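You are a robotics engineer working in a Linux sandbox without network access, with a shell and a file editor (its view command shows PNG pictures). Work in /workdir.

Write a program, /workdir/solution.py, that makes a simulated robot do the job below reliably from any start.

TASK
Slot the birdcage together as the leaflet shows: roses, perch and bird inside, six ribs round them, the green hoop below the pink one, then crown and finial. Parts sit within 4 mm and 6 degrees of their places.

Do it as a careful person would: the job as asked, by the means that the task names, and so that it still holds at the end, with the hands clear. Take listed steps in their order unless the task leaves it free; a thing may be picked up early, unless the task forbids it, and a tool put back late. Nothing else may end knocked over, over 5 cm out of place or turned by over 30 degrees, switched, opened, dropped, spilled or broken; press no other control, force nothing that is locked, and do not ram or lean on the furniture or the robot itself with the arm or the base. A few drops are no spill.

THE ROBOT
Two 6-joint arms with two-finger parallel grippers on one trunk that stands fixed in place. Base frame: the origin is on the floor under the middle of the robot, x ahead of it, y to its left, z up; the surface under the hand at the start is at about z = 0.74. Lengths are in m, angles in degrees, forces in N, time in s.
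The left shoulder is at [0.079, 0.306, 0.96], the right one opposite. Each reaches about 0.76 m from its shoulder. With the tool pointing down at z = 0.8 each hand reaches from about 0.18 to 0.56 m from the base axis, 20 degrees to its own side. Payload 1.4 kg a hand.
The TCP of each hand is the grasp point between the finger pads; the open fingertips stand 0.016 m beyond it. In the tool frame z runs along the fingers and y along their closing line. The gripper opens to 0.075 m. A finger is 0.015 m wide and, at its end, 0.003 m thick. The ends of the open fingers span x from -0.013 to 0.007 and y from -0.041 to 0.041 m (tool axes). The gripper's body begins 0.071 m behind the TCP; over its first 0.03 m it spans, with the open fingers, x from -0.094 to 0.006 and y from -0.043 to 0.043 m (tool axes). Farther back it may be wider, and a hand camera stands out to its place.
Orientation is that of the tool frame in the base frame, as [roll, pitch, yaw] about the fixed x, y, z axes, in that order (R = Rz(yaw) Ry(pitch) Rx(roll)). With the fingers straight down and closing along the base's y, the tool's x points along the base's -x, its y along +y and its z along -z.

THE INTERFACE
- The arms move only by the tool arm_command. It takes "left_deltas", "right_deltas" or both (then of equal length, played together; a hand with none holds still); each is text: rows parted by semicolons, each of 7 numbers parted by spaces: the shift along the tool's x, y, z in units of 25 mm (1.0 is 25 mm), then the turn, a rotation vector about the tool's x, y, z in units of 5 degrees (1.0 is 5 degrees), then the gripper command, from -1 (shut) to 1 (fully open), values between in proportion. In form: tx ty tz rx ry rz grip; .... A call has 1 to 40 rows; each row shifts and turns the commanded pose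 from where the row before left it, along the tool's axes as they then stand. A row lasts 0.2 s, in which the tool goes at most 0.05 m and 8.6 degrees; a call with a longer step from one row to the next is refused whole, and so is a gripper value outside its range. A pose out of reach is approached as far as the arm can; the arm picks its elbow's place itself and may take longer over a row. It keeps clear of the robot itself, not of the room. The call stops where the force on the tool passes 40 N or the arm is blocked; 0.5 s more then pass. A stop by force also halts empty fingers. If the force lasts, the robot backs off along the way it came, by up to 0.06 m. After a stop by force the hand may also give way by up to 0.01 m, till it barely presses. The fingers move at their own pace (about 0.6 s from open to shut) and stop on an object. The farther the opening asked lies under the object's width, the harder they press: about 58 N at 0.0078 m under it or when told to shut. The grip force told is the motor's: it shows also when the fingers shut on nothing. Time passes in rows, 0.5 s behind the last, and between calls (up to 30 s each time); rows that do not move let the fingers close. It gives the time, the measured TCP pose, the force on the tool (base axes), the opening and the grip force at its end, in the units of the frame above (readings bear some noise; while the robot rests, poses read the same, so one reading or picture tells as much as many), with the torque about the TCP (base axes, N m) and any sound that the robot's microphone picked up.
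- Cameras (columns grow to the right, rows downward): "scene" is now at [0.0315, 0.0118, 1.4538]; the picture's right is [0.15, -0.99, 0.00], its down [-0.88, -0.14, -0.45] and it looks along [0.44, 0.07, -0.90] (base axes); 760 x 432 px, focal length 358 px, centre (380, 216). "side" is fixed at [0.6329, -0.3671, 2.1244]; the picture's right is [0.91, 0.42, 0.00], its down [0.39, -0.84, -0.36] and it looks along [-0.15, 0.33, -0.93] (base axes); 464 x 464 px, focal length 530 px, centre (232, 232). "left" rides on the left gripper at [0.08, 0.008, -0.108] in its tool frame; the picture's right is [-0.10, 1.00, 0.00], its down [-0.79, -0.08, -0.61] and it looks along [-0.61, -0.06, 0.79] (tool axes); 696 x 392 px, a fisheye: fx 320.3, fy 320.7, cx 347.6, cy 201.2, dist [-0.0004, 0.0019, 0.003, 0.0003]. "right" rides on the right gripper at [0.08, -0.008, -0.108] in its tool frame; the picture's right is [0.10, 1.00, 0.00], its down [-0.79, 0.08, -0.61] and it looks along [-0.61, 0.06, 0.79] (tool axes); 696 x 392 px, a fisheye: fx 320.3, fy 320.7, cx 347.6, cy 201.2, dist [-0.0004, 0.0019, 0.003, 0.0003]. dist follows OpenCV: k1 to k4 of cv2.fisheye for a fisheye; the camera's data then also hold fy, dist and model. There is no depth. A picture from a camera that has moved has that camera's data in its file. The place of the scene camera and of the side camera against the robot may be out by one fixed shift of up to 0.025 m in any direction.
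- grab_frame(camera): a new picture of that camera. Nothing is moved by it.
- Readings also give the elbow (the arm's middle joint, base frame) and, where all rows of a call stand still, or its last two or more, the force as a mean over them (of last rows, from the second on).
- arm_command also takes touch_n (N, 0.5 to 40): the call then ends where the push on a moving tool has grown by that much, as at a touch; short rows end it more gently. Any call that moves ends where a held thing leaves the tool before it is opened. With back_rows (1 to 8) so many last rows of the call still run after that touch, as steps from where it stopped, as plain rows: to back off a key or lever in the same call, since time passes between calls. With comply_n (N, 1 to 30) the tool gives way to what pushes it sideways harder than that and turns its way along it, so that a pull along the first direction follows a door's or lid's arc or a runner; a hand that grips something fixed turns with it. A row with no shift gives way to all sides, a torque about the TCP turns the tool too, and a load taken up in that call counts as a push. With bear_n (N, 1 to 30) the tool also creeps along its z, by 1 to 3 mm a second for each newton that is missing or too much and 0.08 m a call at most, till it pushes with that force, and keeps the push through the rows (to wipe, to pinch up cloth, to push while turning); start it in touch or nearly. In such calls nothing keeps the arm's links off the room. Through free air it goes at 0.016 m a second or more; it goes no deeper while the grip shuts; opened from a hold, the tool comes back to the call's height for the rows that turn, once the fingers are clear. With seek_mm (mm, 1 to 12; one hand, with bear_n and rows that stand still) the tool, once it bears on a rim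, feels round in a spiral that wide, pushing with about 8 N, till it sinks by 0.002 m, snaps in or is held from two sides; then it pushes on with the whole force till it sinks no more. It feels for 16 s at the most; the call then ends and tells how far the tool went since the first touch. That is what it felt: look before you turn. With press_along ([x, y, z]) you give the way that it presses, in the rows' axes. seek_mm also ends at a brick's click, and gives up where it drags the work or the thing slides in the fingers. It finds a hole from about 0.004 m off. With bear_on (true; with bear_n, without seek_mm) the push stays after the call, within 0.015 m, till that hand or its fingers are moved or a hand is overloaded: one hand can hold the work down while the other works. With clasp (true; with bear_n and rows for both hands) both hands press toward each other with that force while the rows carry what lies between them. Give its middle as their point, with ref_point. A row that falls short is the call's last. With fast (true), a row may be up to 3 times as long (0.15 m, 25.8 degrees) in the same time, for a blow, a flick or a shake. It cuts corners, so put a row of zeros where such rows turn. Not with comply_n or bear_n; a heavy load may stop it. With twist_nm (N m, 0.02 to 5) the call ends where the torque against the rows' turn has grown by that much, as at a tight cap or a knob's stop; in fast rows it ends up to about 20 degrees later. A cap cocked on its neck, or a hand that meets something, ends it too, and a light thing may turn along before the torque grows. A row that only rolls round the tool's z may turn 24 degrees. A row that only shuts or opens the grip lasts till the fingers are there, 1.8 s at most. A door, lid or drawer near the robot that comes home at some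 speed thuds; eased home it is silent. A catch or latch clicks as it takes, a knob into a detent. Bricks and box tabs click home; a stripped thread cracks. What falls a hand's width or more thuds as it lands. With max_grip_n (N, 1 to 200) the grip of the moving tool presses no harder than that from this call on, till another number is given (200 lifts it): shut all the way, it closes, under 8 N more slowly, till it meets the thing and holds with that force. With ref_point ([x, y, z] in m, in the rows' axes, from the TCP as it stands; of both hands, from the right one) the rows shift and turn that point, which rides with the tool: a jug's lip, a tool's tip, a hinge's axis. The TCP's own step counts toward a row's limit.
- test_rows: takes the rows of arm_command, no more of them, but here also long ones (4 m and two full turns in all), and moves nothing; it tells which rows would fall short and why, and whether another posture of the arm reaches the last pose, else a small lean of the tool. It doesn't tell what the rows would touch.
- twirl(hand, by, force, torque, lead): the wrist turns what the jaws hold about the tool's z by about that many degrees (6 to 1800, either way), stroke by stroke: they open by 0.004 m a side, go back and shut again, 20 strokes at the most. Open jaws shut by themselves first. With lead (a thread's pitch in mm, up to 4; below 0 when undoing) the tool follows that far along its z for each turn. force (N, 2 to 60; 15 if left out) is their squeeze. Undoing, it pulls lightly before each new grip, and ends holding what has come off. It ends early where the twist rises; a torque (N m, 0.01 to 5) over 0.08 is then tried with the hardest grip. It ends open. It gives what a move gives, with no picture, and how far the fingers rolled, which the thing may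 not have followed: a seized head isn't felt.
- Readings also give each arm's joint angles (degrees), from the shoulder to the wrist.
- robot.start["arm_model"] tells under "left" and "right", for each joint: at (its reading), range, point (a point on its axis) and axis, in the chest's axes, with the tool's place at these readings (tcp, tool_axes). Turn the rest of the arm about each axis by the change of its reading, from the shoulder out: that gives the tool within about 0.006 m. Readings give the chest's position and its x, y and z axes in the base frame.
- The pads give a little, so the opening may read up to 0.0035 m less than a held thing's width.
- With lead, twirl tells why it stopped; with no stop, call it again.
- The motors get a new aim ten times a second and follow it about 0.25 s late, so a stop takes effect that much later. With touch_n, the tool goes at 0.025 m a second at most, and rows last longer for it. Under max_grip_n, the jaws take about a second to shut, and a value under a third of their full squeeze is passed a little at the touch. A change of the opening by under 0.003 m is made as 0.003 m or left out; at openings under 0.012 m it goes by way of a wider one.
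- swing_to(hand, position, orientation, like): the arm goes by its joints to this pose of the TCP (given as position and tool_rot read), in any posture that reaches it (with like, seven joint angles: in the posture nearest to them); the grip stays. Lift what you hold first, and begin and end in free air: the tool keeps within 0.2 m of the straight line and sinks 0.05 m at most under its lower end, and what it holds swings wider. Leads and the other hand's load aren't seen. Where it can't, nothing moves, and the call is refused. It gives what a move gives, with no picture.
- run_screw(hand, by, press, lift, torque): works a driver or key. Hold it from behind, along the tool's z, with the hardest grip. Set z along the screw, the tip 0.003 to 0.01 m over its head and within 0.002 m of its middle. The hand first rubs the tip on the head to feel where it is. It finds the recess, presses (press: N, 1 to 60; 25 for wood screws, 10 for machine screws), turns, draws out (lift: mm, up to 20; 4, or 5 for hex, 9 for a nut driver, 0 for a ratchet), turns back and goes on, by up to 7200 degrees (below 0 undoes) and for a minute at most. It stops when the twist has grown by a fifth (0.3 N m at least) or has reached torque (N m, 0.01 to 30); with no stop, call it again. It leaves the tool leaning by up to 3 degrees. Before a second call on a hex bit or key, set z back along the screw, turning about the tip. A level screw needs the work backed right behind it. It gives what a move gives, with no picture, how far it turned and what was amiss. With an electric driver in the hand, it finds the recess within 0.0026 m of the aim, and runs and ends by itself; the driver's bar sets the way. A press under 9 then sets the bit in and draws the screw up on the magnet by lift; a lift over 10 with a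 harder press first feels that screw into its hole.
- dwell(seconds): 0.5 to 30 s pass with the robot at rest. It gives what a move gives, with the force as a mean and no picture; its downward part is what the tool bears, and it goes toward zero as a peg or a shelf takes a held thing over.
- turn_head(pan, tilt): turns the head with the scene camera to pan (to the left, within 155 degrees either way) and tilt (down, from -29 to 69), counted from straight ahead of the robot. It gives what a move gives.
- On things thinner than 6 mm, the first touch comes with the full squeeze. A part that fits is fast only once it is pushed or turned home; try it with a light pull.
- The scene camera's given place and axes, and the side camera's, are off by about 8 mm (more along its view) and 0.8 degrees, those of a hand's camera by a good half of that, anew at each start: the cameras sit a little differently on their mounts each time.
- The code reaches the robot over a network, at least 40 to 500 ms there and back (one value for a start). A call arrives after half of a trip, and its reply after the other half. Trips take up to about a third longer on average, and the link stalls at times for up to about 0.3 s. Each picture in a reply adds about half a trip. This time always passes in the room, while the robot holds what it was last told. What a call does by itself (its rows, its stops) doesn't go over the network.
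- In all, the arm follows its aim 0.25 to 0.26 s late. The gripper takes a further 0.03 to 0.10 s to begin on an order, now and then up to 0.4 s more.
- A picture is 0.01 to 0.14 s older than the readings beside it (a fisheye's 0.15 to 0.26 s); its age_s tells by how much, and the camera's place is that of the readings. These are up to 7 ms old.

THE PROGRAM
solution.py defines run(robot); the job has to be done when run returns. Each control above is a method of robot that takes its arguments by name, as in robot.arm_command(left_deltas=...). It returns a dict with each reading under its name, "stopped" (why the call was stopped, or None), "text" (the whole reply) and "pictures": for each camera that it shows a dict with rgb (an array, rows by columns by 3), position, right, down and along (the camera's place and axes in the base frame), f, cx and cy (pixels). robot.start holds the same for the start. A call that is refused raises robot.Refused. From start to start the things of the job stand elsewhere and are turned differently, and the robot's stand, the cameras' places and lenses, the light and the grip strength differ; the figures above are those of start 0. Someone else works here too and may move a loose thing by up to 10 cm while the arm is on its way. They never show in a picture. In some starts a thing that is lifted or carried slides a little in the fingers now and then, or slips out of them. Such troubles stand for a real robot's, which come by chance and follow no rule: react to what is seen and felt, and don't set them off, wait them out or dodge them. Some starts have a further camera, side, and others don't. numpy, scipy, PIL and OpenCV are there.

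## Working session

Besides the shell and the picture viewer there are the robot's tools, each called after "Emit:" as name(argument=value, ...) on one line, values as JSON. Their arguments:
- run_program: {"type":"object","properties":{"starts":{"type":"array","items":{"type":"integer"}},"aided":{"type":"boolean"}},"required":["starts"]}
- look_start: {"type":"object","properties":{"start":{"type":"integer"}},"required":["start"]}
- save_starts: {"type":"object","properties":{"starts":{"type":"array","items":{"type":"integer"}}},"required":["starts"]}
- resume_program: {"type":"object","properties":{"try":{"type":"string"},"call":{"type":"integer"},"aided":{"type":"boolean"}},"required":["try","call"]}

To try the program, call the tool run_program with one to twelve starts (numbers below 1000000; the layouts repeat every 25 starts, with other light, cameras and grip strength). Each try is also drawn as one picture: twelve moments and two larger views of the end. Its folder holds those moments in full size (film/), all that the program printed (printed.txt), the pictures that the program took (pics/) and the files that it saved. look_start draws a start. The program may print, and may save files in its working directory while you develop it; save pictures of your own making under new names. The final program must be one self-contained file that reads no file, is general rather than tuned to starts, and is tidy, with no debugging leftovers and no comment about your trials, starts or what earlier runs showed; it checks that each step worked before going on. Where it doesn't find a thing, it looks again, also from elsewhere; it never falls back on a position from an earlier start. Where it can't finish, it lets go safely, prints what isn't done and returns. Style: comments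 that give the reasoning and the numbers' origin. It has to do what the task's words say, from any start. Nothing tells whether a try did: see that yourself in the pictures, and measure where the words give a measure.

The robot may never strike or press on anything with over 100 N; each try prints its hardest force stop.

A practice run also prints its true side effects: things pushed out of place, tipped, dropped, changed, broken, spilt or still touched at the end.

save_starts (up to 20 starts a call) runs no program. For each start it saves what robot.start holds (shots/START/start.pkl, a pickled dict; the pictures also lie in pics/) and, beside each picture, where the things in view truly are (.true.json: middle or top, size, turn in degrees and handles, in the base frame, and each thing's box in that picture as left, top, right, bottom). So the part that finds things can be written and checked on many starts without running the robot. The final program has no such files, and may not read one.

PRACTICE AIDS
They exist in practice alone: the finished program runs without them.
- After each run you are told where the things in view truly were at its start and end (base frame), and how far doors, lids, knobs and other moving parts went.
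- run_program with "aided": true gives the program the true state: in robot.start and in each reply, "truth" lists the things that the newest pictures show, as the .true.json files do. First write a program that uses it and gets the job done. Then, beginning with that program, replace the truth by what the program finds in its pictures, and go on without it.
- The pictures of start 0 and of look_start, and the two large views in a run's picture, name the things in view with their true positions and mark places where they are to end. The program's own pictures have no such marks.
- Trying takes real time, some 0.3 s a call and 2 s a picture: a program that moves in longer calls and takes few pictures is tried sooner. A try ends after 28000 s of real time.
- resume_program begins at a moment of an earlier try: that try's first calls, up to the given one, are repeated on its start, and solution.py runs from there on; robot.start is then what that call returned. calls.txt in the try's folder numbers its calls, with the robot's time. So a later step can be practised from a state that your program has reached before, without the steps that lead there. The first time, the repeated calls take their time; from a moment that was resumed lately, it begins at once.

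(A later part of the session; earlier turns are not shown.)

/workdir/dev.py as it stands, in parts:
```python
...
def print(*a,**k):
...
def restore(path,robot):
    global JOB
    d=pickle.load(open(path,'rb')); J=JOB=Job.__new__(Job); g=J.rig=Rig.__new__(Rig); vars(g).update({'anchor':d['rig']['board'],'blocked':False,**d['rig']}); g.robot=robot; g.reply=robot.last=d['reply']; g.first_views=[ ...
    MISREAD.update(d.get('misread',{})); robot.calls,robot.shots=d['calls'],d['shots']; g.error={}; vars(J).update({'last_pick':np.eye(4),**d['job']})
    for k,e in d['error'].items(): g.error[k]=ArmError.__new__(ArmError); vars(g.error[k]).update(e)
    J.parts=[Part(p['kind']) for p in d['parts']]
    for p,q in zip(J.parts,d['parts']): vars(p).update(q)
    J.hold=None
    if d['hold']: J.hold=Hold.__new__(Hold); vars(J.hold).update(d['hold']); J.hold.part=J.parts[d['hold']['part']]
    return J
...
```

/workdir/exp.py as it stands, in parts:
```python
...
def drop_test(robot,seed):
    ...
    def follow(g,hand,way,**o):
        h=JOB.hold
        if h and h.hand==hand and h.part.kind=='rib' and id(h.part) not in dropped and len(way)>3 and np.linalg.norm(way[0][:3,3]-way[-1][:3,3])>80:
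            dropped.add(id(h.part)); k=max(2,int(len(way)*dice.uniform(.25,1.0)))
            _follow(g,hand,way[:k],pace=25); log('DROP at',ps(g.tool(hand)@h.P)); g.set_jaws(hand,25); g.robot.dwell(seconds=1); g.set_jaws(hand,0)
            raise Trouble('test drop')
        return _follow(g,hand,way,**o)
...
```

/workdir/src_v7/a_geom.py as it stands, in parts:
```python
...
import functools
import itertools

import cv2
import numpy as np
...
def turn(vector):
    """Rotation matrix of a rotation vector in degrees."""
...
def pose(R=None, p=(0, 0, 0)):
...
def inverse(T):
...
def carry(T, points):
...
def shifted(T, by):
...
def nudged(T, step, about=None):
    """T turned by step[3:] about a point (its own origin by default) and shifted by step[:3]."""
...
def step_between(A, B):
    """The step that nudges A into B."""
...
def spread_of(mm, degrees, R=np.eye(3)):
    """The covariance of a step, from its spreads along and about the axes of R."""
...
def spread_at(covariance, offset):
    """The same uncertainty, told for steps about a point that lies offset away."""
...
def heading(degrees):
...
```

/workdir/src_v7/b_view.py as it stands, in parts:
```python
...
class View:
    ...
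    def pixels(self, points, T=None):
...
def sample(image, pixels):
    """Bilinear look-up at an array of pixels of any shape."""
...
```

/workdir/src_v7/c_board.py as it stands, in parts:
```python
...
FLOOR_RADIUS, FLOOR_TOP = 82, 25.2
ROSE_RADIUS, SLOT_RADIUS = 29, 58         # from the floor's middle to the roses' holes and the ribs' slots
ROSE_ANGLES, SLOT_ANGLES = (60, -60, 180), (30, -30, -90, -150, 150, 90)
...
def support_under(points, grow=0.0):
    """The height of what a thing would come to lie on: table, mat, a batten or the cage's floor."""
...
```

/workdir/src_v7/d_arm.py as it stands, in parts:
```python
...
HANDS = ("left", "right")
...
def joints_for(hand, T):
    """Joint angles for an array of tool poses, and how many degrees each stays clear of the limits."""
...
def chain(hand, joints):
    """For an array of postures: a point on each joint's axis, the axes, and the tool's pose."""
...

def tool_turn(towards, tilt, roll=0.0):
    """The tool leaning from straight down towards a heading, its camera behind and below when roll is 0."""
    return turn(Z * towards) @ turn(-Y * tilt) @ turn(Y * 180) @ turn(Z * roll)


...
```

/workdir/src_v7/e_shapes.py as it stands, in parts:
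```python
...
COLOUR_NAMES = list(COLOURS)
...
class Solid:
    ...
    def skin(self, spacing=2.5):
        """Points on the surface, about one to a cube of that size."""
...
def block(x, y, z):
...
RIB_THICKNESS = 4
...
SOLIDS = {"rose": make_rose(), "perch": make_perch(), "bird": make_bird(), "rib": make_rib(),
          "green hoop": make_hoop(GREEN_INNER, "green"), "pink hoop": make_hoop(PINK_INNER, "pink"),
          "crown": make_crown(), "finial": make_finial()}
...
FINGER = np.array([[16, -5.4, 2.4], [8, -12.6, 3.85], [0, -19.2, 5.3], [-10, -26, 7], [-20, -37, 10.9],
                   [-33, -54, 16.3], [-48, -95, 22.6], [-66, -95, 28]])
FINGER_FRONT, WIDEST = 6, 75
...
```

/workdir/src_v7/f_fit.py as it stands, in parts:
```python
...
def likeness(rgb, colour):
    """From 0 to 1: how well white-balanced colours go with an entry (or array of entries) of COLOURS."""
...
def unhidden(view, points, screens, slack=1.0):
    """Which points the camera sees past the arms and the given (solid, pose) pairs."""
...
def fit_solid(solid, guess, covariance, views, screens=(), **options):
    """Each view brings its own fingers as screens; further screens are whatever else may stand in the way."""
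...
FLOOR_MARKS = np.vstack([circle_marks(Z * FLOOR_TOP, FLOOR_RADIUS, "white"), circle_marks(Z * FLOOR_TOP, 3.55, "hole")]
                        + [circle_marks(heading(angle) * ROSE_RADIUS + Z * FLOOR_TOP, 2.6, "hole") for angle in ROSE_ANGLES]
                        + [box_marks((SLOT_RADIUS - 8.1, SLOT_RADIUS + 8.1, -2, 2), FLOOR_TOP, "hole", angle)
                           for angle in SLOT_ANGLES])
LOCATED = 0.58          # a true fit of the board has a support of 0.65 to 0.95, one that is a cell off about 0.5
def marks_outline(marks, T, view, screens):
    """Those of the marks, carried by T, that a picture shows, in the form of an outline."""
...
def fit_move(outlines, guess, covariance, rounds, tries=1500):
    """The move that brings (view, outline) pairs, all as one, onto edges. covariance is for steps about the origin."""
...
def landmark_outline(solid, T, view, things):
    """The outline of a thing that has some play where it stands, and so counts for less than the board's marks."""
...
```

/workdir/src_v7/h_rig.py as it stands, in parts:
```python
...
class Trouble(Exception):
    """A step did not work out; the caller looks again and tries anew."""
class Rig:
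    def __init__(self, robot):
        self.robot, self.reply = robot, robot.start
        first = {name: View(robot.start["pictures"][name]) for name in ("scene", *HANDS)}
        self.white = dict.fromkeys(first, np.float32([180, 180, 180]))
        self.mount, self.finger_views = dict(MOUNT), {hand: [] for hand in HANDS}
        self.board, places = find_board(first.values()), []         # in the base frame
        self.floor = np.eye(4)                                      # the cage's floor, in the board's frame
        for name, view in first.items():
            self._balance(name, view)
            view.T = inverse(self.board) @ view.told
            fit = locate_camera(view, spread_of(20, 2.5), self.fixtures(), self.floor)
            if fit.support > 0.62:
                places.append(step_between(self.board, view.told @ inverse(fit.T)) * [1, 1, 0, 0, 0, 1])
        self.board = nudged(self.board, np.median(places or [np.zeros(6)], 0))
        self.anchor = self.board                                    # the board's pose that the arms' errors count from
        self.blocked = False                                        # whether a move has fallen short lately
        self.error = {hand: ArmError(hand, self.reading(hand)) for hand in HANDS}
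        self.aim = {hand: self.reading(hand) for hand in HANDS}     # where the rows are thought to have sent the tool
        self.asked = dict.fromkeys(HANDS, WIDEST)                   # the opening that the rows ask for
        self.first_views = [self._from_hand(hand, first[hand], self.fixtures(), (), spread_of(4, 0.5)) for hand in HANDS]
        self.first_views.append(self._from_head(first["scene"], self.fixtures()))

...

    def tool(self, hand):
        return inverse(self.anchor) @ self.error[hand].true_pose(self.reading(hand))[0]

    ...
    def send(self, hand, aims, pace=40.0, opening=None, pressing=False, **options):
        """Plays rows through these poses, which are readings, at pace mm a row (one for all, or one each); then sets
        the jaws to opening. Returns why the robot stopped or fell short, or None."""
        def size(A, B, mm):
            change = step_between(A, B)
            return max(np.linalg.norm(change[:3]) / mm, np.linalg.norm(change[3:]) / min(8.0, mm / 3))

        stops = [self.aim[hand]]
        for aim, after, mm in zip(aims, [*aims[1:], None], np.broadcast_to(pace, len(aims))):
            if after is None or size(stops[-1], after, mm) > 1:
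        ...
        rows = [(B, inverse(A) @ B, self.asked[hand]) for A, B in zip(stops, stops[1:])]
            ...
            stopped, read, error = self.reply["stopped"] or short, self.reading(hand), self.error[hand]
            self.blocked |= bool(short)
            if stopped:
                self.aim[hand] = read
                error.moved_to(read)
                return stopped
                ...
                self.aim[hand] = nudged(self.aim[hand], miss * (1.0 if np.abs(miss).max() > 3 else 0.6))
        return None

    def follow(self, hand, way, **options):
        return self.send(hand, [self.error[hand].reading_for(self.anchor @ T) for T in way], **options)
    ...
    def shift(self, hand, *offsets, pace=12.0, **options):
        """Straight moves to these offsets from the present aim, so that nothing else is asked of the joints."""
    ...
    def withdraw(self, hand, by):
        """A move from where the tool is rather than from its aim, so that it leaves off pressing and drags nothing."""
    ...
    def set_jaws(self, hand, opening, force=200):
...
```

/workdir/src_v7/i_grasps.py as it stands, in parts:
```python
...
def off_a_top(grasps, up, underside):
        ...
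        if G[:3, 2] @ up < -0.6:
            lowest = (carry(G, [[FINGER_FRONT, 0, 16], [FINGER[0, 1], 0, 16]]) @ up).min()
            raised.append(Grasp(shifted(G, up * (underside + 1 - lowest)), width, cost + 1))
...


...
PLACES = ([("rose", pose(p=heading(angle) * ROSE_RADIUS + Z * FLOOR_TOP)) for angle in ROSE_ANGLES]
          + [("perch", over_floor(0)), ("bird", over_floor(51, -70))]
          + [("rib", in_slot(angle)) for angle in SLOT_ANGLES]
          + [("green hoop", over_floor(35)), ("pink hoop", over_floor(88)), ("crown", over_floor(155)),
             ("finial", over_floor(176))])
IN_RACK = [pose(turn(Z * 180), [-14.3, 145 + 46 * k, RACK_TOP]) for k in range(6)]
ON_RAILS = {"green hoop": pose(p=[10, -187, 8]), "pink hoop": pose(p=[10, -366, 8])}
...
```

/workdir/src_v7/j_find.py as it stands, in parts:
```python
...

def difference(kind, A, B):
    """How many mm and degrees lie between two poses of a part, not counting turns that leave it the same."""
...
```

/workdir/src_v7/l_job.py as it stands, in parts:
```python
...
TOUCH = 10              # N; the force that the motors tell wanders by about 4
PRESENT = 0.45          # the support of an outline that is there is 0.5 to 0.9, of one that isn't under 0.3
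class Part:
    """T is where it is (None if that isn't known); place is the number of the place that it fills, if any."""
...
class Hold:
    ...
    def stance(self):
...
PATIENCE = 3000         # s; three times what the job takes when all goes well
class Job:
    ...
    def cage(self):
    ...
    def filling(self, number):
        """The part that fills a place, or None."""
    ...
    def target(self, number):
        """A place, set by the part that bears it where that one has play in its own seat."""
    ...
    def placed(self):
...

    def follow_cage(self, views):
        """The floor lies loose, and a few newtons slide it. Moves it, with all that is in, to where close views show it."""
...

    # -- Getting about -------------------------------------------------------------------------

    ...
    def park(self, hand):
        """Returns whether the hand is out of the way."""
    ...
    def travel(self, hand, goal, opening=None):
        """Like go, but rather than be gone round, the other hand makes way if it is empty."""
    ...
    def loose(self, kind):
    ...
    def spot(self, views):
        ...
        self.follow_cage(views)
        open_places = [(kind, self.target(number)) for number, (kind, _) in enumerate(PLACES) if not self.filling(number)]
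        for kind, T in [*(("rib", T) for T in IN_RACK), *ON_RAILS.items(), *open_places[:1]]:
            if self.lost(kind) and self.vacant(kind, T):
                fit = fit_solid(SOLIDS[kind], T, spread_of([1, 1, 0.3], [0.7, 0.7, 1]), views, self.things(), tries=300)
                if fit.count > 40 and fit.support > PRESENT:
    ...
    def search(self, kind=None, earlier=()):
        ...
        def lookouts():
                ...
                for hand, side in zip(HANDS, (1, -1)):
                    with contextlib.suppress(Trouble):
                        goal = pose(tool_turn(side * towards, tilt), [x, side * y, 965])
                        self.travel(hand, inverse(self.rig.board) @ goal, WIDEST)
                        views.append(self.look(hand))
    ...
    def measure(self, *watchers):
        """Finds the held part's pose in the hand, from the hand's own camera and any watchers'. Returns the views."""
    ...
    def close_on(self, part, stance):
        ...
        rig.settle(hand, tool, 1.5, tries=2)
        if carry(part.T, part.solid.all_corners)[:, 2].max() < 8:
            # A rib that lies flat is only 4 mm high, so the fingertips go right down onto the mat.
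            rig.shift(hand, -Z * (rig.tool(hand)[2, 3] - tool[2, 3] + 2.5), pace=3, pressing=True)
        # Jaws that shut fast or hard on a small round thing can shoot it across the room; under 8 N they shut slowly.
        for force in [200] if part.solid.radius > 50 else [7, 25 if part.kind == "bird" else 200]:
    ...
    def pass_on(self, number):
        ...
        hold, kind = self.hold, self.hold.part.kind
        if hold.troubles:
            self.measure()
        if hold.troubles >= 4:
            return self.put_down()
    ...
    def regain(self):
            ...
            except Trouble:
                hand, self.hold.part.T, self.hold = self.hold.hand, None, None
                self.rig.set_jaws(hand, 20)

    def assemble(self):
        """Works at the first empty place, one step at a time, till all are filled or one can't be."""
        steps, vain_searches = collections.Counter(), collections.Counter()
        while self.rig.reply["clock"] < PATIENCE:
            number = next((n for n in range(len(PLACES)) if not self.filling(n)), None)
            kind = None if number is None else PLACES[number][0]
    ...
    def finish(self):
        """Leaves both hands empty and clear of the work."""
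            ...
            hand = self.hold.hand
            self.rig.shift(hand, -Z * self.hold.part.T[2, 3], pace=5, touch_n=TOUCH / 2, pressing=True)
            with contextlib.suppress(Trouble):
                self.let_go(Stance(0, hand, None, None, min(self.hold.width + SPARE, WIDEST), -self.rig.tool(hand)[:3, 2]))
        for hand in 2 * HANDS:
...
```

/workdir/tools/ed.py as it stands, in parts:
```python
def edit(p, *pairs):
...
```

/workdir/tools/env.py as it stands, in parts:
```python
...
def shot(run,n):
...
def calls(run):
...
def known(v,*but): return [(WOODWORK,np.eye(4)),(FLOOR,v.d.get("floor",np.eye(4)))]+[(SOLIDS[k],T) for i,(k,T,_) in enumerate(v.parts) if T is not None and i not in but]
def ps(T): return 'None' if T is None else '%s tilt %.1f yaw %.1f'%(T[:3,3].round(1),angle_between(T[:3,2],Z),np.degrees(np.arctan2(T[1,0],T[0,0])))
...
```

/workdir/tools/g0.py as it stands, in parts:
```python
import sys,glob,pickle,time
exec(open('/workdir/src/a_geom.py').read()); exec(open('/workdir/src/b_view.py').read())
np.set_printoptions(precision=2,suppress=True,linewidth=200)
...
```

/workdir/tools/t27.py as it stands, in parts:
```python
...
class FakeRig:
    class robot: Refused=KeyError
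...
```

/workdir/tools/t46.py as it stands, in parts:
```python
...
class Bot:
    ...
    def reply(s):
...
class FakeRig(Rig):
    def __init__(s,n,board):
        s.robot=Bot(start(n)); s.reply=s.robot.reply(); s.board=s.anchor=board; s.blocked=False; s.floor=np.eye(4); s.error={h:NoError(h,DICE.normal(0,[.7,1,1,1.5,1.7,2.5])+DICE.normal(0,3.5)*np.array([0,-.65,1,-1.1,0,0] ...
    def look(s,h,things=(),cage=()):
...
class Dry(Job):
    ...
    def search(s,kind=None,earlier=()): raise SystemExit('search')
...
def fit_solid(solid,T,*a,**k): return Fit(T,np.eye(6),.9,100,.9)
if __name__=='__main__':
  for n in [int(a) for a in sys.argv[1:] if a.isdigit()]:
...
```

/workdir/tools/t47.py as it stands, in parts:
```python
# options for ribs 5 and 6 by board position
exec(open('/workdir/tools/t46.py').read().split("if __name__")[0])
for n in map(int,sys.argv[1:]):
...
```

```bash
cd /workdir && sed -n 1,75p src/e_shapes.py; grep -n "^def \|^[A-Z_]* *=" src/k_plan.py; sed -n '/^def at_rest/,/^def /p' src/k_plan.py; du -sh runs/017* shots dry layouts pics v
```

```text
# ----------------------------------------------------------------------------------------------
# Shapes. Everything is a union of convex pieces, which serves for outlines, for what hides what, and
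# for clearance. Sizes come from close pictures taken against the mat's grid. A part's origin is the
# point where it sits when it is in its place, z up.
# ----------------------------------------------------------------------------------------------

# Colours after white balance, as log(red/green), log(blue/green), their spreads, and a range of log brightness.
COLOURS = {
    "white": (0.00, 0.03, 0.10, 0.10, -1.2, 0.6),
    "dark": (0.00, 0.00, 0.15, 0.15, -3.0, -1.0),
    "hole": (0.00, 0.00, 0.15, 0.15, -3.0, -0.6),
    "mat": (-0.36, -0.11, 0.10, 0.08, -1.9, -0.3),
    "gold": (0.22, -0.70, 0.16, 0.25, -1.6, 0.4),
    "wood": (0.15, -0.22, 0.14, 0.16, -1.6, 0.4),
    "orange": (0.35, -0.60, 0.20, 0.30, -1.5, 0.3),
    "blue": (-0.45, 0.30, 0.22, 0.14, -1.6, 0.3),
    "rose": (0.48, 0.25, 0.22, 0.14, -2.2, 0.3),
    "stem": (-0.10, -0.35, 0.18, 0.20, -2.8, -0.9),
    "pink": (0.33, 0.08, 0.13, 0.07, -1.5, 0.4),
    "green": (-0.22, -0.26, 0.10, 0.09, -1.5, 0.4),
}
COLOUR_NAMES = list(COLOURS)
COLOUR_TABLE = np.array(list(COLOURS.values()), np.float32)


class Solid:
    """pieces: (corner points, colour). rough(points) tells by how many mm the real outline may stray."""

    def __init__(self, pieces, rough=None):
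        hulls = [ConvexHull(corners) for corners, _ in pieces]
        self.corners = [h.points[h.vertices] for h in hulls]
        self.planes = [np.unique(h.equations.round(5), axis=0) for h in hulls]
        self.colours = np.array([COLOUR_NAMES.index(colour) for _, colour in pieces])
        self.middles = np.array([(c.min(0) + c.max(0)) / 2 for c in self.corners])
        self.radii = np.array([np.linalg.norm(c - m, axis=1).max() for c, m in zip(self.corners, self.middles)])
        self.all_corners = np.vstack(self.corners)
        self.middle = (self.all_corners.min(0) + self.all_corners.max(0)) / 2
        self.radius = np.linalg.norm(self.all_corners - self.middle, axis=1).max()
        self.rough = rough or (lambda points: np.zeros(len(points)))
        self._triangles = np.vstack([h.points[h.simplices] for h in hulls])
        self._skins = {}

    def skin(self, spacing=2.5):
        """Points on the surface, about one to a cube of that size."""
        if spacing not in self._skins:
            sides = self._triangles[:, 1:] - self._triangles[:, :1]
            area = np.linalg.norm(np.cross(sides[:, 0], sides[:, 1]), axis=1) / 2
            dice = np.random.default_rng(0)
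            which = dice.choice(len(area), int(6 * area.sum() / spacing ** 2), p=area / area.sum())
            points = np.einsum("nk,nkj->nj", dice.dirichlet((1, 1, 1), len(which)), self._triangles[which])
            self._skins[spacing] = points[np.unique(np.round(points / spacing), axis=0, return_index=True)[1]]
        return self._skins[spacing]

    def cast(self, T, eye, rays):
        """How far each ray goes till it meets the solid at pose T, and the colour that it meets (-1: none)."""
        eye, rays = (eye - T[:3, 3]) @ T[:3, :3], rays @ T[:3, :3]
        distance, colour = np.full(len(rays), np.inf), np.full(len(rays), -1)
        if not np.any(np.sum((self.middle - eye) ** 2) - (rays @ (self.middle - eye)) ** 2 < self.radius ** 2):
            return distance, colour
        offsets = self.middles - eye
        along = rays @ offsets.T
        near = (np.sum(offsets ** 2, 1) - along ** 2 < self.radii ** 2) & (along > -self.radii)
        for k in np.nonzero(near.any(0))[0]:
            those, planes = np.nonzero(near[:, k])[0], self.planes[k]
            slope = rays[those] @ planes[:, :3].T
            at = -(planes[:, :3] @ eye + planes[:, 3]) / np.where(slope == 0, 1e-12, slope)
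            enters, leaves = np.where(slope < 0, at, 0).max(1), np.where(slope >= 0, at, np.inf).min(1)
            hit = (enters < leaves) & (enters < distance[those])
            distance[those[hit]], colour[those[hit]] = enters[hit], self.colours[k]
        return distance, colour


def lathe(profile, sides=20):
    """Corners of a body of revolution; profile is (z, radius) pairs. The polygon has the circle's mean radius."""
    ring = heading(np.arange(sides) * 360 / sides) * (1 + (np.pi / sides) ** 2 / 3)
6:PICK_LIFT = 30
7:SIGHT = np.array([-0.33, 0, 0.94])        # in the tool: the camera's best line of sight, clear of the fingertips
13:def either_hand(room, *what):
17:def direct_pick(picks, placings):
25:def giving_poses(hand):
37:def gap_between_grippers(relative, widths):
48:def near_any(poses, others, mm, degrees):
55:def blindness(eyes, points):
64:def find_meeting(room, kind, holds, takings, shunned=()):
105:def go_betweens(kind, held, placings):
116:def free_spots(room, kind):
131:def find_relay(room, kind, holds, placings, rests, margin=1.0):
151:def find_put_down(room, hand, kind, P, opening):
170:def at_rest(kind, T, eye):
189:def vantages(room, hand, now, points, screens, balls, across, shunned):
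def at_rest(kind, T, eye):
    """A fitted pose of a loose part, set right by what is known of how things lie. eye is where it was seen from."""
    solid, axis = SOLIDS[kind], T[:3, 2]
    if kind in ROUND:
        # Its spin is free, and is chosen so that its y is level. A tilt that is close to a rest is that rest.
        tilt, level = angle_between(axis, Z), np.ptp(support_under(carry(T, solid.skin(5.0)))) == 0
        rest = min((rest[1] for rest in RESTS[kind]), key=lambda rest: abs(rest - tilt))
        tilt = rest if abs(rest - tilt) < 5 and (level or rest % 180 == 0) else tilt
        R = turn(Z * np.degrees(np.arctan2(axis[1], axis[0])) * (tilt % 180 != 0)) @ turn(Y * tilt)
        T = pose(R, carry(T, solid.middle) - R @ solid.middle)
    if kind in PEG_DEPTH and axis[2] > 0.97 and T[2, 3] - support_under(T[:3, 3]) < 4:
        return T                                                                # its peg is in a hole
    # A picture tells the distance least well, so the part slides along the line of sight till it just touches.
    points = carry(T, np.vstack([solid.skin(), solid.all_corners]))
    sunk, afloat = ((points[:, 2] - support_under(points, grow)).min() for grow in (-2.5, 2.5))
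    sight = unit(eye - T[:3, 3])
    return shifted(T, -(sunk if -8 < sunk < 0 else afloat if 0 < afloat < 3 else 0) * sight / max(sight[2], 0.5))


def vantages(room, hand, now, points, screens, balls, across, shunned):
191M	runs/017_start27
237M	runs/017_start31
179M	runs/017_start33
185M	runs/017_start41
226M	runs/017_start46
192M	runs/017_start47
183M	runs/017_start49
214M	runs/017_start53
118M	shots
4.0K	dry
104K	layouts
4.0K	pics
3.5M	v
```

```bash
cd /workdir
python - <<'E'
exec(open('/workdir/tools/ed.py').read())
edit('src/d_arm.py',('''def tool_turn(towards''','''def within_reach(hand, T):
    """T, drawn in if it would all but stretch the arm: past stretched the elbow folds the wrong way and the hand sinks."""
    joints = joints_for(hand, T)[0]
    lack = 27 - joints[2]
    return chain(hand, joints + lack * np.array([0, -0.5, 1, -0.5, 0, 0]))[2] if lack > 0 else T


def tool_turn(towards'''))
edit('src/h_rig.py',
('''        self.error = {hand: ArmError''','''        self.knocks = dict.fromkeys(HANDS, 0)                       # how many moves in a row the robot had to break off
        self.error = {hand: ArmError'''),
('''        stops = [self.aim[hand]]
        for aim, after''','''        if aims and self.is_stuck(hand):
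            raise Trouble("the %s arm is stuck" % hand)
        wanted, aims, stops = aims, [within_reach(hand, aim) for aim in aims], [self.aim[hand]]
        lack = np.linalg.norm((wanted[-1] - aims[-1])[:3, 3]) if aims else 0
        self.blocked |= lack > 1.5
        for aim, after'''),
('''            self.blocked |= bool(short)
''','''            self.blocked |= bool(short)
            if aims:
                self.knocks[hand] = self.knocks[hand] + 1 if re.search("its limit|blocked", self.reply["stopped"] or "") else 0
'''),
('''0.6))
        return None
''','''0.6))
        return "it is out of reach" if lack > 5 else None
'''),
('''    def tool(self, hand):''','''    def is_stuck(self, hand):
        """After three knocks in a row, a fourth move would only knock again."""
        return self.knocks[hand] >= 3

    def tool(self, hand):'''))
edit('src/a_geom.py',('import itertools\n','import itertools\nimport re\n'))
edit('tools/t46.py',('s.blocked=False;','s.blocked=False; s.knocks=dict.fromkeys(HANDS,0);'))
edit('dev.py',("'blocked':False,","'blocked':False,'knocks':dict.fromkeys(HANDS,0),"))
E
cat > tools/t83.py <<'E'
# hard stops per run: runs of consecutive ones per hand
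exec(open('/workdir/tools/env.py').read())
for d in sorted(glob.glob('/workdir/runs/0[12]*/calls.pkl')):
    name=d.split('/')[-2]; run='%ds%s'%(int(name[:3]),name.split('start')[1])
    if int(name[:3])<int(sys.argv[1]): continue
    k=dict.fromkeys(HANDS,0); seq=[]
    for i,(nm,a,r) in enumerate(calls(run)):
        if nm!='arm_command': continue
        h='left' if 'left_deltas' in a else 'right'
        rows=np.array([x.split() for x in a[h+'_deltas'].split(';')],float)
        if not np.abs(rows[:,:6]).max(): continue
        hard=re.search('its limit|blocked',r['stopped'] or '')
        k[h]=k[h]+1 if hard else 0
        if hard: seq.append('%d%s:%d'%(i+1,h[0],k[h]))
    print(run,*seq)
E
export OMP_NUM_THREADS=1 OPENBLAS_NUM_THREADS=1; python tools/t83.py 17
```

```text
17s27
17s31
17s33
17s41
17s46
17s47
17s49
17s53
21s35 116l:1 117l:2 118l:3 119l:4 120l:5 121l:6 122l:7 123l:8 124l:9 125l:10 126l:11 127l:12 128l:13 129l:14 130l:15 131l:16 132l:17 133l:18 134l:19 135l:20 136l:21 137l:22 138l:23 139l:24 140l:25 141l:26
21s67
21s69 360l:1 362l:2
21s76
```

```bash
cd /workdir && python - <<'E'
exec(open('/workdir/tools/ed.py').read())
edit('src/l_job.py',
(('    def follow_cage(self, views):','    # -- Getting about'),'''    def move_cage(self, move):
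        self.rig.floor = move @ self.rig.floor
        for part in self.placed():
            part.T = move @ part.T

    def fit_cage(self, views, *tries):
        """Each try gives the mm and degrees by which the cage may be off, and the support that will do. Returns whether one does."""
        rig, things = self.rig, self.things()
        outlines = [(view, marks_outline(FLOOR_MARKS, rig.floor, view, things)) for view in views]
        # The parts have play in their seats, so it takes a good sight of the floor itself to tell a small move.
        least = 1.2 if sum(len(marks[0]) for _, marks in outlines) > 120 else 4.0
        outlines += [(view, landmark_outline(solid, T, view, things)) for view in views for solid, T in self.cage()]
        for mm, degrees, enough in tries:
            spread = spread_at(spread_of([mm, mm, 0.01], [0.01, 0.01, degrees]), -rig.floor[:3, 3])
            fit = fit_move(outlines, np.eye(4), spread, 5, 500)
            if fit.support > enough and fit.count > 100:
                move = nudged(np.eye(4), step_between(np.eye(4), fit.T) * [1, 1, 0, 0, 0, 1])
                slots = carry(rig.floor, heading(SLOT_ANGLES) * SLOT_RADIUS)
                if np.linalg.norm(carry(move, slots) - slots, axis=1).max() > least:
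                    self.move_cage(move)
                return True
        return False

    def follow_cage(self, views):
        """The floor lies loose, and a few newtons slide it. Moves it, with all that is in, to where close views show it."""
        views = [view for view in views if view.located and np.linalg.norm((view.T - self.rig.floor)[:3, 3]) < 450]
        if views and not self.fit_cage(views, (2.5, 1.5, LOCATED), (12, 6, PRESENT)):
            jump = pose(p=floor_shift(views, self.rig.floor))
            if np.linalg.norm(jump[:3, 3]) > 20:
                self.move_cage(jump)
                if not self.fit_cage(views, (6, 10, LOCATED)):
                    self.move_cage(inverse(jump))

'''),
('''        open_places = [(kind, self.target(number)) for number, (kind, _) in enumerate(PLACES) if not self.filling(number)]
        for kind, T in [*(("rib", T) for T in IN_RACK), *ON_RAILS.items(), *open_places[:1]]:
''','''        open_places = [(kind, self.target(number)) for number, (kind, _) in enumerate(PLACES) if not self.filling(number)]
        due = [(kind, T) for kind, T in open_places if kind == open_places[0][0]]
        for kind, T in [*(("rib", T) for T in IN_RACK), *ON_RAILS.items(), *due]:
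'''),
(('        if carry(part.T, part.solid.all_corners)[:, 2].max() < 8:','        # Jaws that shut fast'),
'''        if part.kind == "rib" and abs(part.T[2, 1]) > 0.85 and stance.grasp.width > RIB_THICKNESS and not self.hold:
            # A rib that lies flat is 4 mm high, and the arm errs by as much. So the fingertips feel for what it lies on,
            # aiming 9 mm under its middle, and then all but stop pressing.
            up = part.T[:3, 1] * np.sign(part.T[2, 1])
            depth = ((part.T[:3, 3] - carry(rig.tool(hand), FINGERTIP)) @ up).max()
            rig.shift(hand, -Z * max(9 - depth, 0), pace=3, pressing=True)
            rig.withdraw(hand, -2 * Z)
'''),
('''        if hold.troubles:
            self.measure()
''','''        if hold.troubles:
            self.follow_cage(self.measure())
'''),
('''                hand, self.hold.part.T, self.hold = self.hold.hand, None, None
                self.rig.set_jaws(hand, 20)
''','''                hand, part, T, self.hold = self.hold.hand, self.hold.part, self.rig.tool(self.hold.hand) @ self.hold.P, None
                self.rig.set_jaws(hand, 20)
                # It may have come to stand right under the fingers, so the hand leaves as if it had.
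                points = carry(T, part.solid.skin(5.0))
                part.T = shifted(T, -Z * max((points[:, 2] - support_under(points)).min(), 0))
                with contextlib.suppress(Trouble):
                    self.park(hand)
                part.T = None
'''),
('''        while self.rig.reply["clock"] < PATIENCE:
''','''        while self.rig.reply["clock"] < PATIENCE and not any(map(self.rig.is_stuck, HANDS)):
'''),
('''            self.rig.shift(hand, -Z * self.hold.part.T[2, 3], pace=5, touch_n=TOUCH / 2, pressing=True)
            with contextlib.suppress(Trouble):
''','''            with contextlib.suppress(Trouble):
                self.rig.shift(hand, -Z * self.hold.part.T[2, 3], pace=5, touch_n=TOUCH / 2, pressing=True)
'''))
edit('src/i_grasps.py',('carry(G, [[FINGER_FRONT, 0, 16], [FINGER[0, 1], 0, 16]])','carry(G, FINGERTIP)'))
edit('src/j_find.py',('''def difference(kind, A, B):''','''def floor_shift(views, floor):
    """Roughly how far the cage's floor lies from this pose: where a white disc with no white round it fits best."""
    cells = np.mgrid[-60:61, -60:61].transpose(1, 2, 0) * 4.0
    points, white = np.c_[cells.reshape(-1, 2) + floor[:2, 3], np.full(121 * 121, FLOOR_TOP)], 0
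    for view in views:
        rgb = sample(view.balanced, view.pixels(points))
        white += unhidden(view, points, view.screens) * (likeness(rgb, COLOUR_NAMES.index("white")) - 0.5)
    radius = np.linalg.norm(cells[35:-35, 35:-35], axis=-1)
    stencil = np.select([radius < FLOOR_RADIUS, radius < 100], [1.0, -1.0])
    j, i = cv2.minMaxLoc(cv2.matchTemplate(np.float32(white.reshape(121, 121)), np.float32(stencil), cv2.TM_CCORR))[3]
    return np.r_[cells[i + 25, j + 25], 0]


def difference(kind, A, B):'''))
E
grep -n "FINGER" src/e_shapes.py
```

```text
160:FINGER = np.array([[16, -5.4, 2.4], [8, -12.6, 3.85], [0, -19.2, 5.3], [-10, -26, 7], [-20, -37, 10.9],
162:FINGER_FRONT, WIDEST = 6, 75
170:        for rows in (FINGER[:4], FINGER[3:6], FINGER[5:]):
172:                            for x in (FINGER_FRONT, back) for y in (0, thick)], "dark"))
```

```bash
cd /workdir && sed -n 155,173p src/e_shapes.py && python - <<'E'
exec(open('/workdir/tools/ed.py').read())
edit('src/e_shapes.py',('FINGER_FRONT, WIDEST = 6, 75\n','FINGER_FRONT, WIDEST = 6, 75\nFINGERTIP = np.array([[x, 0, FINGER[0, 0]] for x in (FINGER_FRONT, FINGER[0, 1])])     # the two corners of its end\n'))
E
cat > tools/t84.py <<'E'
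# follow_cage on single recorded shots (wide search), and false finds of parts in open places. usage: t84.py RUN a b [step] [dx dy]
exec(open('/workdir/tools/env.py').read())
run=sys.argv[1]; step=int(sys.argv[4]) if len(sys.argv)>4 else 1; off=np.r_[float(sys.argv[5]),float(sys.argv[6]),0] if len(sys.argv)>6 else np.zeros(3)
class R:
    fixtures=Rig.fixtures
_fs=floor_shift; calls_=[]
def floor_shift(v,f):
    t=time.time(); r=_fs(v,f); calls_.append((r,time.time()-t)); return r
tot=wide=acc=0
for n in range(int(sys.argv[2]),int(sys.argv[3]),step):
    try: v=shot(run,n)
    except FileNotFoundError: continue
    if not v.located: continue
    J=Job.__new__(Job); J.hold=None; J.rig=R(); J.rig.floor=F=v.d['floor']; J.parts=[Part(k) for k,_,_ in v.parts]
    for p,(k,T,pl) in zip(J.parts,v.parts): p.T,p.place=T,pl
    J.move_cage(pose(p=off)); F1=J.rig.floor
    calls_.clear(); J.follow_cage([v]); tot+=1
    d=step_between(F,J.rig.floor)
    if calls_:
        wide+=1; a=np.linalg.norm(step_between(F1,J.rig.floor)[:3])>.01; acc+=a
        if a or off.any() or step==1: print(n,v.hand[0],calls_[0][0][:2],'%.2fs'%calls_[0][1],'->',d[[0,1,5]] if a else 'kept',end=' | ')
    elif np.linalg.norm(d[:3])>4: print(n,'narrow',d[[0,1,5]],end=' | ')
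print('\n',run,'shots',tot,'wide searches',wide,'accepted',acc)
E
export OMP_NUM_THREADS=1 OPENBLAS_NUM_THREADS=1; python tools/t84.py 21s69 118 150
```

```text
WOODWORK = Solid([(block(box[:2], box[2:], [0, top]), "wood") for box, top in BATTENS])
FLOOR = Solid([(lathe([(0, FLOOR_RADIUS), (FLOOR_TOP, FLOOR_RADIUS)], 48), "white"),
               (lathe([(0, FLOOR_RADIUS + 4), (5, FLOOR_RADIUS + 4)], 48), "white")])

# A finger in the tool's frame, from its tip back: z, x of its back edge, thickness. Its front edge is at x = 6.
FINGER = np.array([[16, -5.4, 2.4], [8, -12.6, 3.85], [0, -19.2, 5.3], [-10, -26, 7], [-20, -37, 10.9],
                   [-33, -54, 16.3], [-48, -95, 22.6], [-66, -95, 28]])
FINGER_FRONT, WIDEST = 6, 75


@functools.lru_cache(64)
def gripper_solid(opening):
    pieces = [(block([-90, 5], [-48, 48], [-88, -62]), "dark"),
              (lathe([(-200, 29), (-88, 29)], 10) - X * 44, "dark")]
    for side in (-1, 1):
        for rows in (FINGER[:4], FINGER[3:6], FINGER[5:]):
            pieces.append(([(x, side * (opening / 2 + y), z) for z, back, thick in rows
                            for x in (FINGER_FRONT, back) for y in (0, thick)], "dark"))
    return Solid(pieces)
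126 l [-60.  44.] 0.03s -> [-60.66  44.     5.79] | 127 r [-72.  32.] 0.02s -> [-60.64  43.61   5.84] | 130 l [-68.  24.] 0.01s -> kept | 133 l [ 140. -128.] 0.01s -> kept | 134 l [ 140. -100.] 0.01s -> kept | 135 l [-60.  16.] 0.01s -> [-65.96  24.58  10.53] | 138 l [-48.   8.] 0.01s -> kept | 139 r [-64.   0.] 0.02s -> kept | 140 r [-48.   4.] 0.02s -> [-48.   4.   0.] | 141 l [-48.   4.] 0.01s -> kept | 142 r [-40. -36.] 0.01s -> kept | 143 l [-40. -40.] 0.01s -> [-40.56 -37.98 -18.71] | 144 r [-40. -36.] 0.01s -> [-39.95 -38.25 -18.36] | 145 l [-16. -40.] 0.01s -> kept | 146 r [-40. -36.] 0.01s -> [-39.97 -38.5  -18.6 ] | 147 l [-16. -40.] 0.01s -> kept | 148 r [-40. -36.] 0.01s -> kept | 149 l [-20. -36.] 0.01s -> kept | 
 21s69 shots 28 wide searches 18 accepted 7
```

```bash
cd /workdir && export OMP_NUM_THREADS=1 OPENBLAS_NUM_THREADS=1; (for r in 21s67 17s27 17s31 17s46; do timeout 270 python tools/t84.py $r 1 420 2; done) > /tmp/a.txt 2>&1 & (for r in 21s76 17s33 17s41 17s53; do timeout 270 python tools/t84.py $r 1 420 2; done) > /tmp/b.txt 2>&1; wait; cat /tmp/a.txt /tmp/b.txt | cut -c1-1500
```

```text
 21s67 shots 110 wide searches 5 accepted 0

 17s27 shots 103 wide searches 8 accepted 0

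 17s31 shots 143 wide searches 8 accepted 0

 17s46 shots 128 wide searches 6 accepted 0

 21s76 shots 98 wide searches 9 accepted 0

 17s33 shots 96 wide searches 10 accepted 0

 17s41 shots 103 wide searches 9 accepted 0

 17s53 shots 117 wide searches 8 accepted 0
```

```bash
cd /workdir && export OMP_NUM_THREADS=1 OPENBLAS_NUM_THREADS=1; (timeout 270 python tools/t84.py 21s67 1 260 7 55 -45) > /tmp/a.txt 2>&1 & (timeout 270 python tools/t84.py 17s53 1 260 7 -30 30) > /tmp/b.txt 2>&1; wait; cat /tmp/a.txt /tmp/b.txt | sed 's/0\.0[0-9]s//g' | cut -c1-2500
```

```text
1 narrow [ 55. -45.   0.] | 8 r [-56.  44.]  -> [ 0.16 -0.01 -0.04] | 15 r [-68.  32.]  -> kept | 22 r [-56.  44.]  -> [ 0.11 -0.13 -0.06] | 29 l [-56.  44.]  -> [-0.01 -0.02 -0.03] | 36 l [-56.  44.]  -> [ 0.18  0.17 -0.13] | 43 r [-56.  44.]  -> [ 0.    0.12 -0.04] | 50 l [-56.  44.]  -> kept | 57 l [-56.  44.]  -> [-0.03  0.12 -0.08] | 64 r [104.  96.]  -> kept | 71 l [-52.  44.]  -> [ 0.03  0.16 -0.04] | 85 r [116.  44.]  -> kept | 92 r [-56.  40.]  -> [ 0.2  -0.22 -0.13] | 99 r [ 128. -140.]  -> kept | 106 r [-56.  44.]  -> [ 0.07  0.06 -0.01] | 113 l [-56.  44.]  -> [-0.09  0.38 -0.01] | 120 l [80. 68.]  -> kept | 127 r [-56.  20.]  -> kept | 134 l [-56.  44.]  -> [-0.43  0.37 -0.18] | 141 narrow [ 55. -45.   0.] | 148 l [-56.  48.]  -> [-0.13  0.56 -0.02] | 155 l [-56.  44.]  -> [-1. -1.  0.] | 162 r [-116.   40.]  -> kept | 169 l [ 60. -92.]  -> kept | 176 r [116. -76.]  -> kept | 183 r [ 140. -140.]  -> kept | 190 narrow [ 55. -45.   0.] | 197 r [140.  20.]  -> kept | 204 l [ 128. -140.]  -> kept | 211 r [ 44. 120.]  -> kept | 218 l [ 140. -140.]  -> kept | 
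 21s67 shots 31 wide searches 28 accepted 13
1 narrow [-30.  30.   0.] | 8 r [ 32. -28.]  -> [0.02 0.01 0.  ] | 15 r [ 28. -28.]  -> [-2.  2.  0.] | 29 l [ 28. -28.]  -> [ 0.28  0.45 -0.01] | 36 r [ 28. -36.]  -> [0.12 0.28 0.  ] | 57 r [ 32. -28.]  -> [-0.07  0.17 -0.04] | 64 l [ 28. -32.]  -> [-0.1   0.2   0.11] | 71 r [ 32. -28.]  -> [2. 2. 0.] | 78 r [ 32. -32.]  -> [ 2. -2.  0.] | 106 r [12.  8.]  -> kept | 113 l [56. -8.]  -> kept | 120 r [140.  72.]  -> kept | 134 r [ 28. -36.]  -> [ 0.42  0.25 -0.74] | 155 r [ 28. -32.]  -> [ 0.08  0.07 -0.06] | 162 l [32. -4.]  -> [ 0.1   0.72 -0.1 ] | 169 r [-16. -76.]  -> kept | 176 r [  4. -52.]  -> kept | 183 l [ 24. -32.]  -> [-0.53  0.12  0.08] | 190 r [48. 32.]  -> kept | 197 narrow [-30.  30.   0.] | 204 l [ 16. -36.]  -> [ 0.14 -0.02 -0.29] | 225 l [-48.  -8.]  -> kept | 232 r [ 84. 120.]  -> kept | 
 17s53 shots 33 wide searches 21 accepted 13
```

```bash
cd /workdir && cat > tools/t85.py <<'E'
# false finds of parts in open places. usage: t85.py RUN a b step
exec(open('/workdir/tools/env.py').read())
run=sys.argv[1]; out=[]; tot=0
for n in range(int(sys.argv[2]),int(sys.argv[3]),int(sys.argv[4])):
    try: v=shot(run,n)
    except FileNotFoundError: continue
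    if not v.located: continue
    filled={pl for _,_,pl in v.parts}; op=[(i,k,v.d['floor']@T) for i,(k,T) in enumerate(PLACES) if i not in filled]
    for i,k,T in op:
        if k!=op[0][1] or k not in('rib','rose'): continue
        if any(U is not None and kk==k and difference(k,U,T)[0]<40 for kk,U,_ in v.parts): continue
        f=fit_solid(SOLIDS[k],T,spread_of([1,1,.3],[.7,.7,1]),[v],known(v),tries=300); tot+=1
        if f.count>40: out.append((round(f.support,2),n,i,f.count))
print(run,tot,sorted(out)[::-1][:6])
E
export OMP_NUM_THREADS=1 OPENBLAS_NUM_THREADS=1; (for r in 21s67 17s27 17s31; do timeout 170 python tools/t85.py $r 1 220 2; done) > /tmp/c.txt 2>&1 & (for r in 21s76 17s33 17s41; do timeout 170 python tools/t85.py $r 1 220 2; done) > /tmp/d.txt 2>&1; wait; cat /tmp/c.txt /tmp/d.txt
```

```text
21s67 163 [(np.float64(0.39), 97, 8, 101), (np.float64(0.36), 83, 6, 123), (np.float64(0.36), 73, 8, 163), (np.float64(0.34), 131, 10, 81), (np.float64(0.31), 79, 6, 113), (np.float64(0.29), 81, 6, 110)]
17s27 174 [(np.float64(0.35), 109, 10, 186), (np.float64(0.33), 139, 10, 111), (np.float64(0.26), 87, 9, 57), (np.float64(0.25), 129, 9, 43), (np.float64(0.23), 129, 10, 133), (np.float64(0.19), 127, 10, 152)]
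17s31 160 [(np.float64(0.75), 73, 5, 163), (np.float64(0.39), 109, 8, 108), (np.float64(0.39), 71, 8, 112), (np.float64(0.39), 69, 8, 114), (np.float64(0.33), 83, 8, 318), (np.float64(0.27), 97, 10, 161)]
21s76 294 [(np.float64(0.16), 149, 2, 50), (np.float64(0.16), 107, 2, 42), (np.float64(0.15), 145, 2, 48), (np.float64(0.15), 81, 2, 60), (np.float64(0.13), 159, 2, 69), (np.float64(0.13), 79, 2, 58)]
17s33 127 [(np.float64(0.38), 83, 7, 116), (np.float64(0.37), 131, 10, 111), (np.float64(0.35), 97, 10, 194), (np.float64(0.3), 121, 9, 45), (np.float64(0.27), 115, 9, 159), (np.float64(0.26), 117, 9, 160)]
17s41 142 [(np.float64(0.4), 101, 8, 113), (np.float64(0.36), 117, 9, 122), (np.float64(0.29), 127, 10, 117), (np.float64(0.26), 99, 8, 108), (np.float64(0.25), 97, 8, 108), (np.float64(0.24), 83, 9, 108)]
```

```bash
cd /workdir && export OMP_NUM_THREADS=1 OPENBLAS_NUM_THREADS=1; for s in 33 41 47 49 53; do rm -f runs/017_start$s/shot*.pkl runs/017_start$s/state*.pkl; rm -rf runs/017_start$s/pics; done; du -sh .; (timeout 500 python tools/t46.py 19 3 10 > /tmp/a.txt 2>&1) & (timeout 500 python tools/t46.py 20 4 15 > /tmp/b.txt 2>&1); wait; grep -hE "DONE|Trying|OUT OF|Error|Trace|too many" /tmp/a.txt /tmp/b.txt | cut -c1-330; grep -nE "DROP|left the fingers" runs/021_start69/log.txt | head -20; ls runs/021_start69/state* | tr '\n' ' ' | sed 's/runs.021_start69.state//g'
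```

```text
2.0G	.
19 DONE 15/15 clock 547 calls 239 rows 1782 pics 186 cpu 45
3 DONE 15/15 clock 572 calls 251 rows 1861 pics 196 cpu 51
10 DONE 15/15 clock 588 calls 245 rows 1963 pics 186 cpu 29
20 DONE 15/15 clock 553 calls 236 rows 1824 pics 182 cpu 43
4 DONE 15/15 clock 514 calls 223 rows 1682 pics 178 cpu 46
15 DONE 15/15 clock 515 calls 226 rows 1672 pics 176 cpu 29
25:  134 DROP at [-20.  -13.1  71.7] tilt 23.1 yaw -115.0 axis 56
169:  764 DROP at [-41.4 -11.6 137.2] tilt 17.7 yaw -105.2
356: 1395 DROP at [-38.3   2.  102.8] tilt 4.6 yaw -150.2
453: 1991 DROP at [-39.   -5.   91.4] tilt 3.4 yaw -152.5
483: 2101 DROP at [-13.4 114.1  99.3] tilt 8.5 yaw -163.1
513: 2206 DROP at [-49.9 -28.1 134.8] tilt 0.6 yaw -150.0
0005.pkl 0013.pkl 0030.pkl 0034.pkl 0042.pkl 0044.pkl 0048.pkl 0058.pkl 0071.pkl 0092.pkl 0100.pkl 0113.pkl 0117.pkl 0128.pkl 0132.pkl 0139.pkl 0143.pkl 0145.pkl 0153.pkl 0157.pkl 0165.pkl 0169.pkl 0178.pkl 0191.pkl 0207.pkl 0214.pkl 0232.pkl 0236.pkl 0271.pkl 0275.pkl 0283.pkl 0289.pkl 0293.pkl 0301.pkl 0306.pkl 0310.pkl 0317.pkl 0344.pkl 0349.pkl 0358.pkl 0360.pkl 0362.pkl 0378.pkl 0451.pkl 0529.pkl 
```

```bash
cd /workdir && export OMP_NUM_THREADS=1 OPENBLAS_NUM_THREADS=1; cat > tools/t86.py <<'E'
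# dry run of the ghost and the flat pick
src=open('/workdir/tools/t46.py').read(); exec(src[:src.index("if __name__")])
for n in map(int,sys.argv[1:]):
    DICE=np.random.default_rng(n); J=Dry(n%25)
    for k in range(5): p=J.loose(PLACES[k][0])[0]; p.T=PLACES[k][1]; p.place=k
    drops=[]
    def insert(n_,st):
        if len(drops)<3:
            g=J.rig; J.travel(st.hand,shifted(st.tool,Z*35)); g.robot.block[st.hand]=0; g.set_jaws(st.hand,0); drops.append(J.hold.part); raise Trouble('test drop')
        Dry.insert(J,n_,st)
    J.insert=insert
    def search(kind=None,earlier=()):
        print('[tool',J.rig.tool('left')[:3,3].round(),J.rig.tool('right')[:3,3].round(),']')
        p=drops[-1]; p.T=pose(turn(Z*DICE.uniform(60,120))@turn(X*90),[-105,DICE.uniform(-50,150),2]); print('lies',ps(p.T)); return True
    J.search=search
    _sh=J.rig.shift
    def shift(h,*o,**k):
        if k.get('pace')==3: print('[feel',np.round(o,1),']',end=' ')
        return _sh(h,*o,**k)
    J.rig.shift=shift
    try: J.assemble(); J.finish()
    except SystemExit as e: print(e)
    print('\nDONE',sum(p.place is not None for p in J.parts))
E
timeout 500 python tools/t86.py 5 2>&1 | cut -c1-420 | head -30
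```

```text
5 {'left': array([ 1., -1.,  0., -2.,  1.,  4.]), 'right': array([-1.,  2., -2.,  5., -3., -0.])}

5 rib t4/0s: PICK r r w4 @[1,0,70] 45/0/r-7 o22 c1.1 Trying again, as test drop
[tool [-141.  415.  265.] [-144. -345.  265.] ]
lies [-105.    13.3    2. ] tilt 90.0 yaw 108.4
Trying again, as neither hand can get at the rib
[RRT 3 48 0s] Trying again, as neither hand can get at the rib
Trying again, as neither hand can get at the rib
Trying again, as neither hand can get at the rib
Trying again, as neither hand can get at the rib
Trying again, as neither hand can get at the rib
too many

DONE 5
```

```bash
cd /workdir && export OMP_NUM_THREADS=1 OPENBLAS_NUM_THREADS=1; sed -i 's/\[-105,DICE.uniform(-50,150),2\]/[-100,DICE.choice([250,-230]),2]/' tools/t86.py; timeout 500 python tools/t86.py 5 8 2>&1 | cut -c1-520 | head -30
```

```text
5 {'left': array([ 1., -1.,  0., -2.,  1.,  4.]), 'right': array([-1.,  2., -2.,  5., -3., -0.])}

5 rib t4/0s: PICK r r w4 @[1,0,70] 45/0/r-7 o22 c1.1 Trying again, as test drop
[tool [-141.  415.  265.] [-144. -345.  265.] ]
lies [-100.  250.    2.] tilt 90.0 yaw 108.4
PICK r l w18 @[5,10,21] 45/18/r-7 o36 c4.8 [RRT 4 119 0s] [feel [[-0. -0. -8.]] ] -> meet 5.2 75/-80/r-8 r w4 @[-6,0,115] 52/91/r2 o22 c1.7 [RRT None None 2s] [HALF] [RRT 3 152 1s] [RRT 3 49 0s] Trying again, as test drop
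[tool [-141.  415.  265.] [-144. -345.  265.] ]
lies [-100.  250.    2.] tilt 90.0 yaw 65.1
PICK r l w18 @[5,10,21] 45/-25/r-7 o36 c5.1 [RRT 3 95 0s] [feel [[-0. -0. -8.]] ] -> meet 7.0 55/-80/r-4 r w4 @[1,0,96] 49/74/r3 o22 c4.2 [RRT None None 2s] [HALF] [RRT None None 2s] Trying again, as there is no clear way for the left hand
-> meet 7.0 55/-60/r-4 r w4 @[1,0,96] 49/94/r3 o22 c4.2 [RRT None None 2s] [HALF] [RRT None None 2s] Trying again, as there is no clear way for the left hand
-> meet 7.2 55/-100/r0 r w4 @[1,0,96] 47/94/r6 o22 c4.2 [RRT None None 2s] [HALF] [RRT None None 2s] Trying again, as there is no clear way for the left hand
-> meet 7.2 75/-80/r-8 r w4 @[-6,0,115] 53/90/r2 o22 c3.7 [RRT None None 2s] [HALF] [RRT None None 2s] Trying again, as there is no clear way for the left hand
[PUT DOWN] -> down 50/-60/r-7 [RRT None None 2s] [HALF] [RRT None None 2s] Trying again, as there is no clear way for the left hand
too many

DONE 5
8 {'left': array([-2., -2.,  2., -2.,  2.,  3.]), 'right': array([-0., -2.,  7., -7.,  1., -0.])}

8 rib t4/0s: PICK r r w4 @[1,0,70] 45/0/r-7 o22 c1.1 Trying again, as test drop
[tool [-191.  463.  268.] [-189. -297.  268.] ]
lies [-100. -230.    2.] tilt 90.0 yaw 87.6
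[RRT 3 95 0s] PICK r r w18 @[5,10,20] 30/-2/r-5 o36 c4.3 [RRT 3 105 0s] [feel [[-0. -0. -8.]] ] -> meet 8.8 75/40/r0 l w4 @[1,0,96] 26/-107/r4 o22 c5.6 [RRT 3 96 0s] Trying again, as test drop
[RRT None None 1s] [HALF] [RRT 3 106 0s] [tool [-191.  463.  268.] [-189. -297.  268.] ]
lies [-100. -230.    2.] tilt 90.0 yaw 86.9
PICK r r w18 @[5,10,20] 30/-3/r-5 o36 c4.4 [RRT 3 102 0s] [feel [[-0. -0. -8.]] ] -> meet 10.8 75/40/r0 l w4 @[1,0,96] 25/-109/r4 o22 c7.6 Trying again, as test drop
[RRT None None 2s] [HALF] [tool [-191.  463.  268.] [-189. -297.  268.] ]
lies [-100.  250.    2.] tilt 90.0 yaw 84.2
PICK r l w18 @[5,10,21] 45/-6/r-7 o36 c4.1 [feel [[-0. -0. -8.]] ] -> meet 4.9 75/-80/r-8 r w4 @[-6,0,115] 54/90/r2 o22 c1.7 [RRT None None 2s] [HALF] [RRT None None 2s] Trying again, as there is no clear way for the left hand
-> meet 5.1 75/-100/r-8 r w4 @[-6,0,115] 54/70/r2 o22 c1.7 [RRT None None 2s] [HALF] [RRT None None 2s] Trying again, as there is no clear way for the left hand
-> meet 5.1 75/-100/r-8 r w4 @[-6,0,115] 54/70/r2 o22 c1.7 [RRT None None 2s] [HALF] [RRT None None 2s] Trying again, as there is no clear way for the left hand
```

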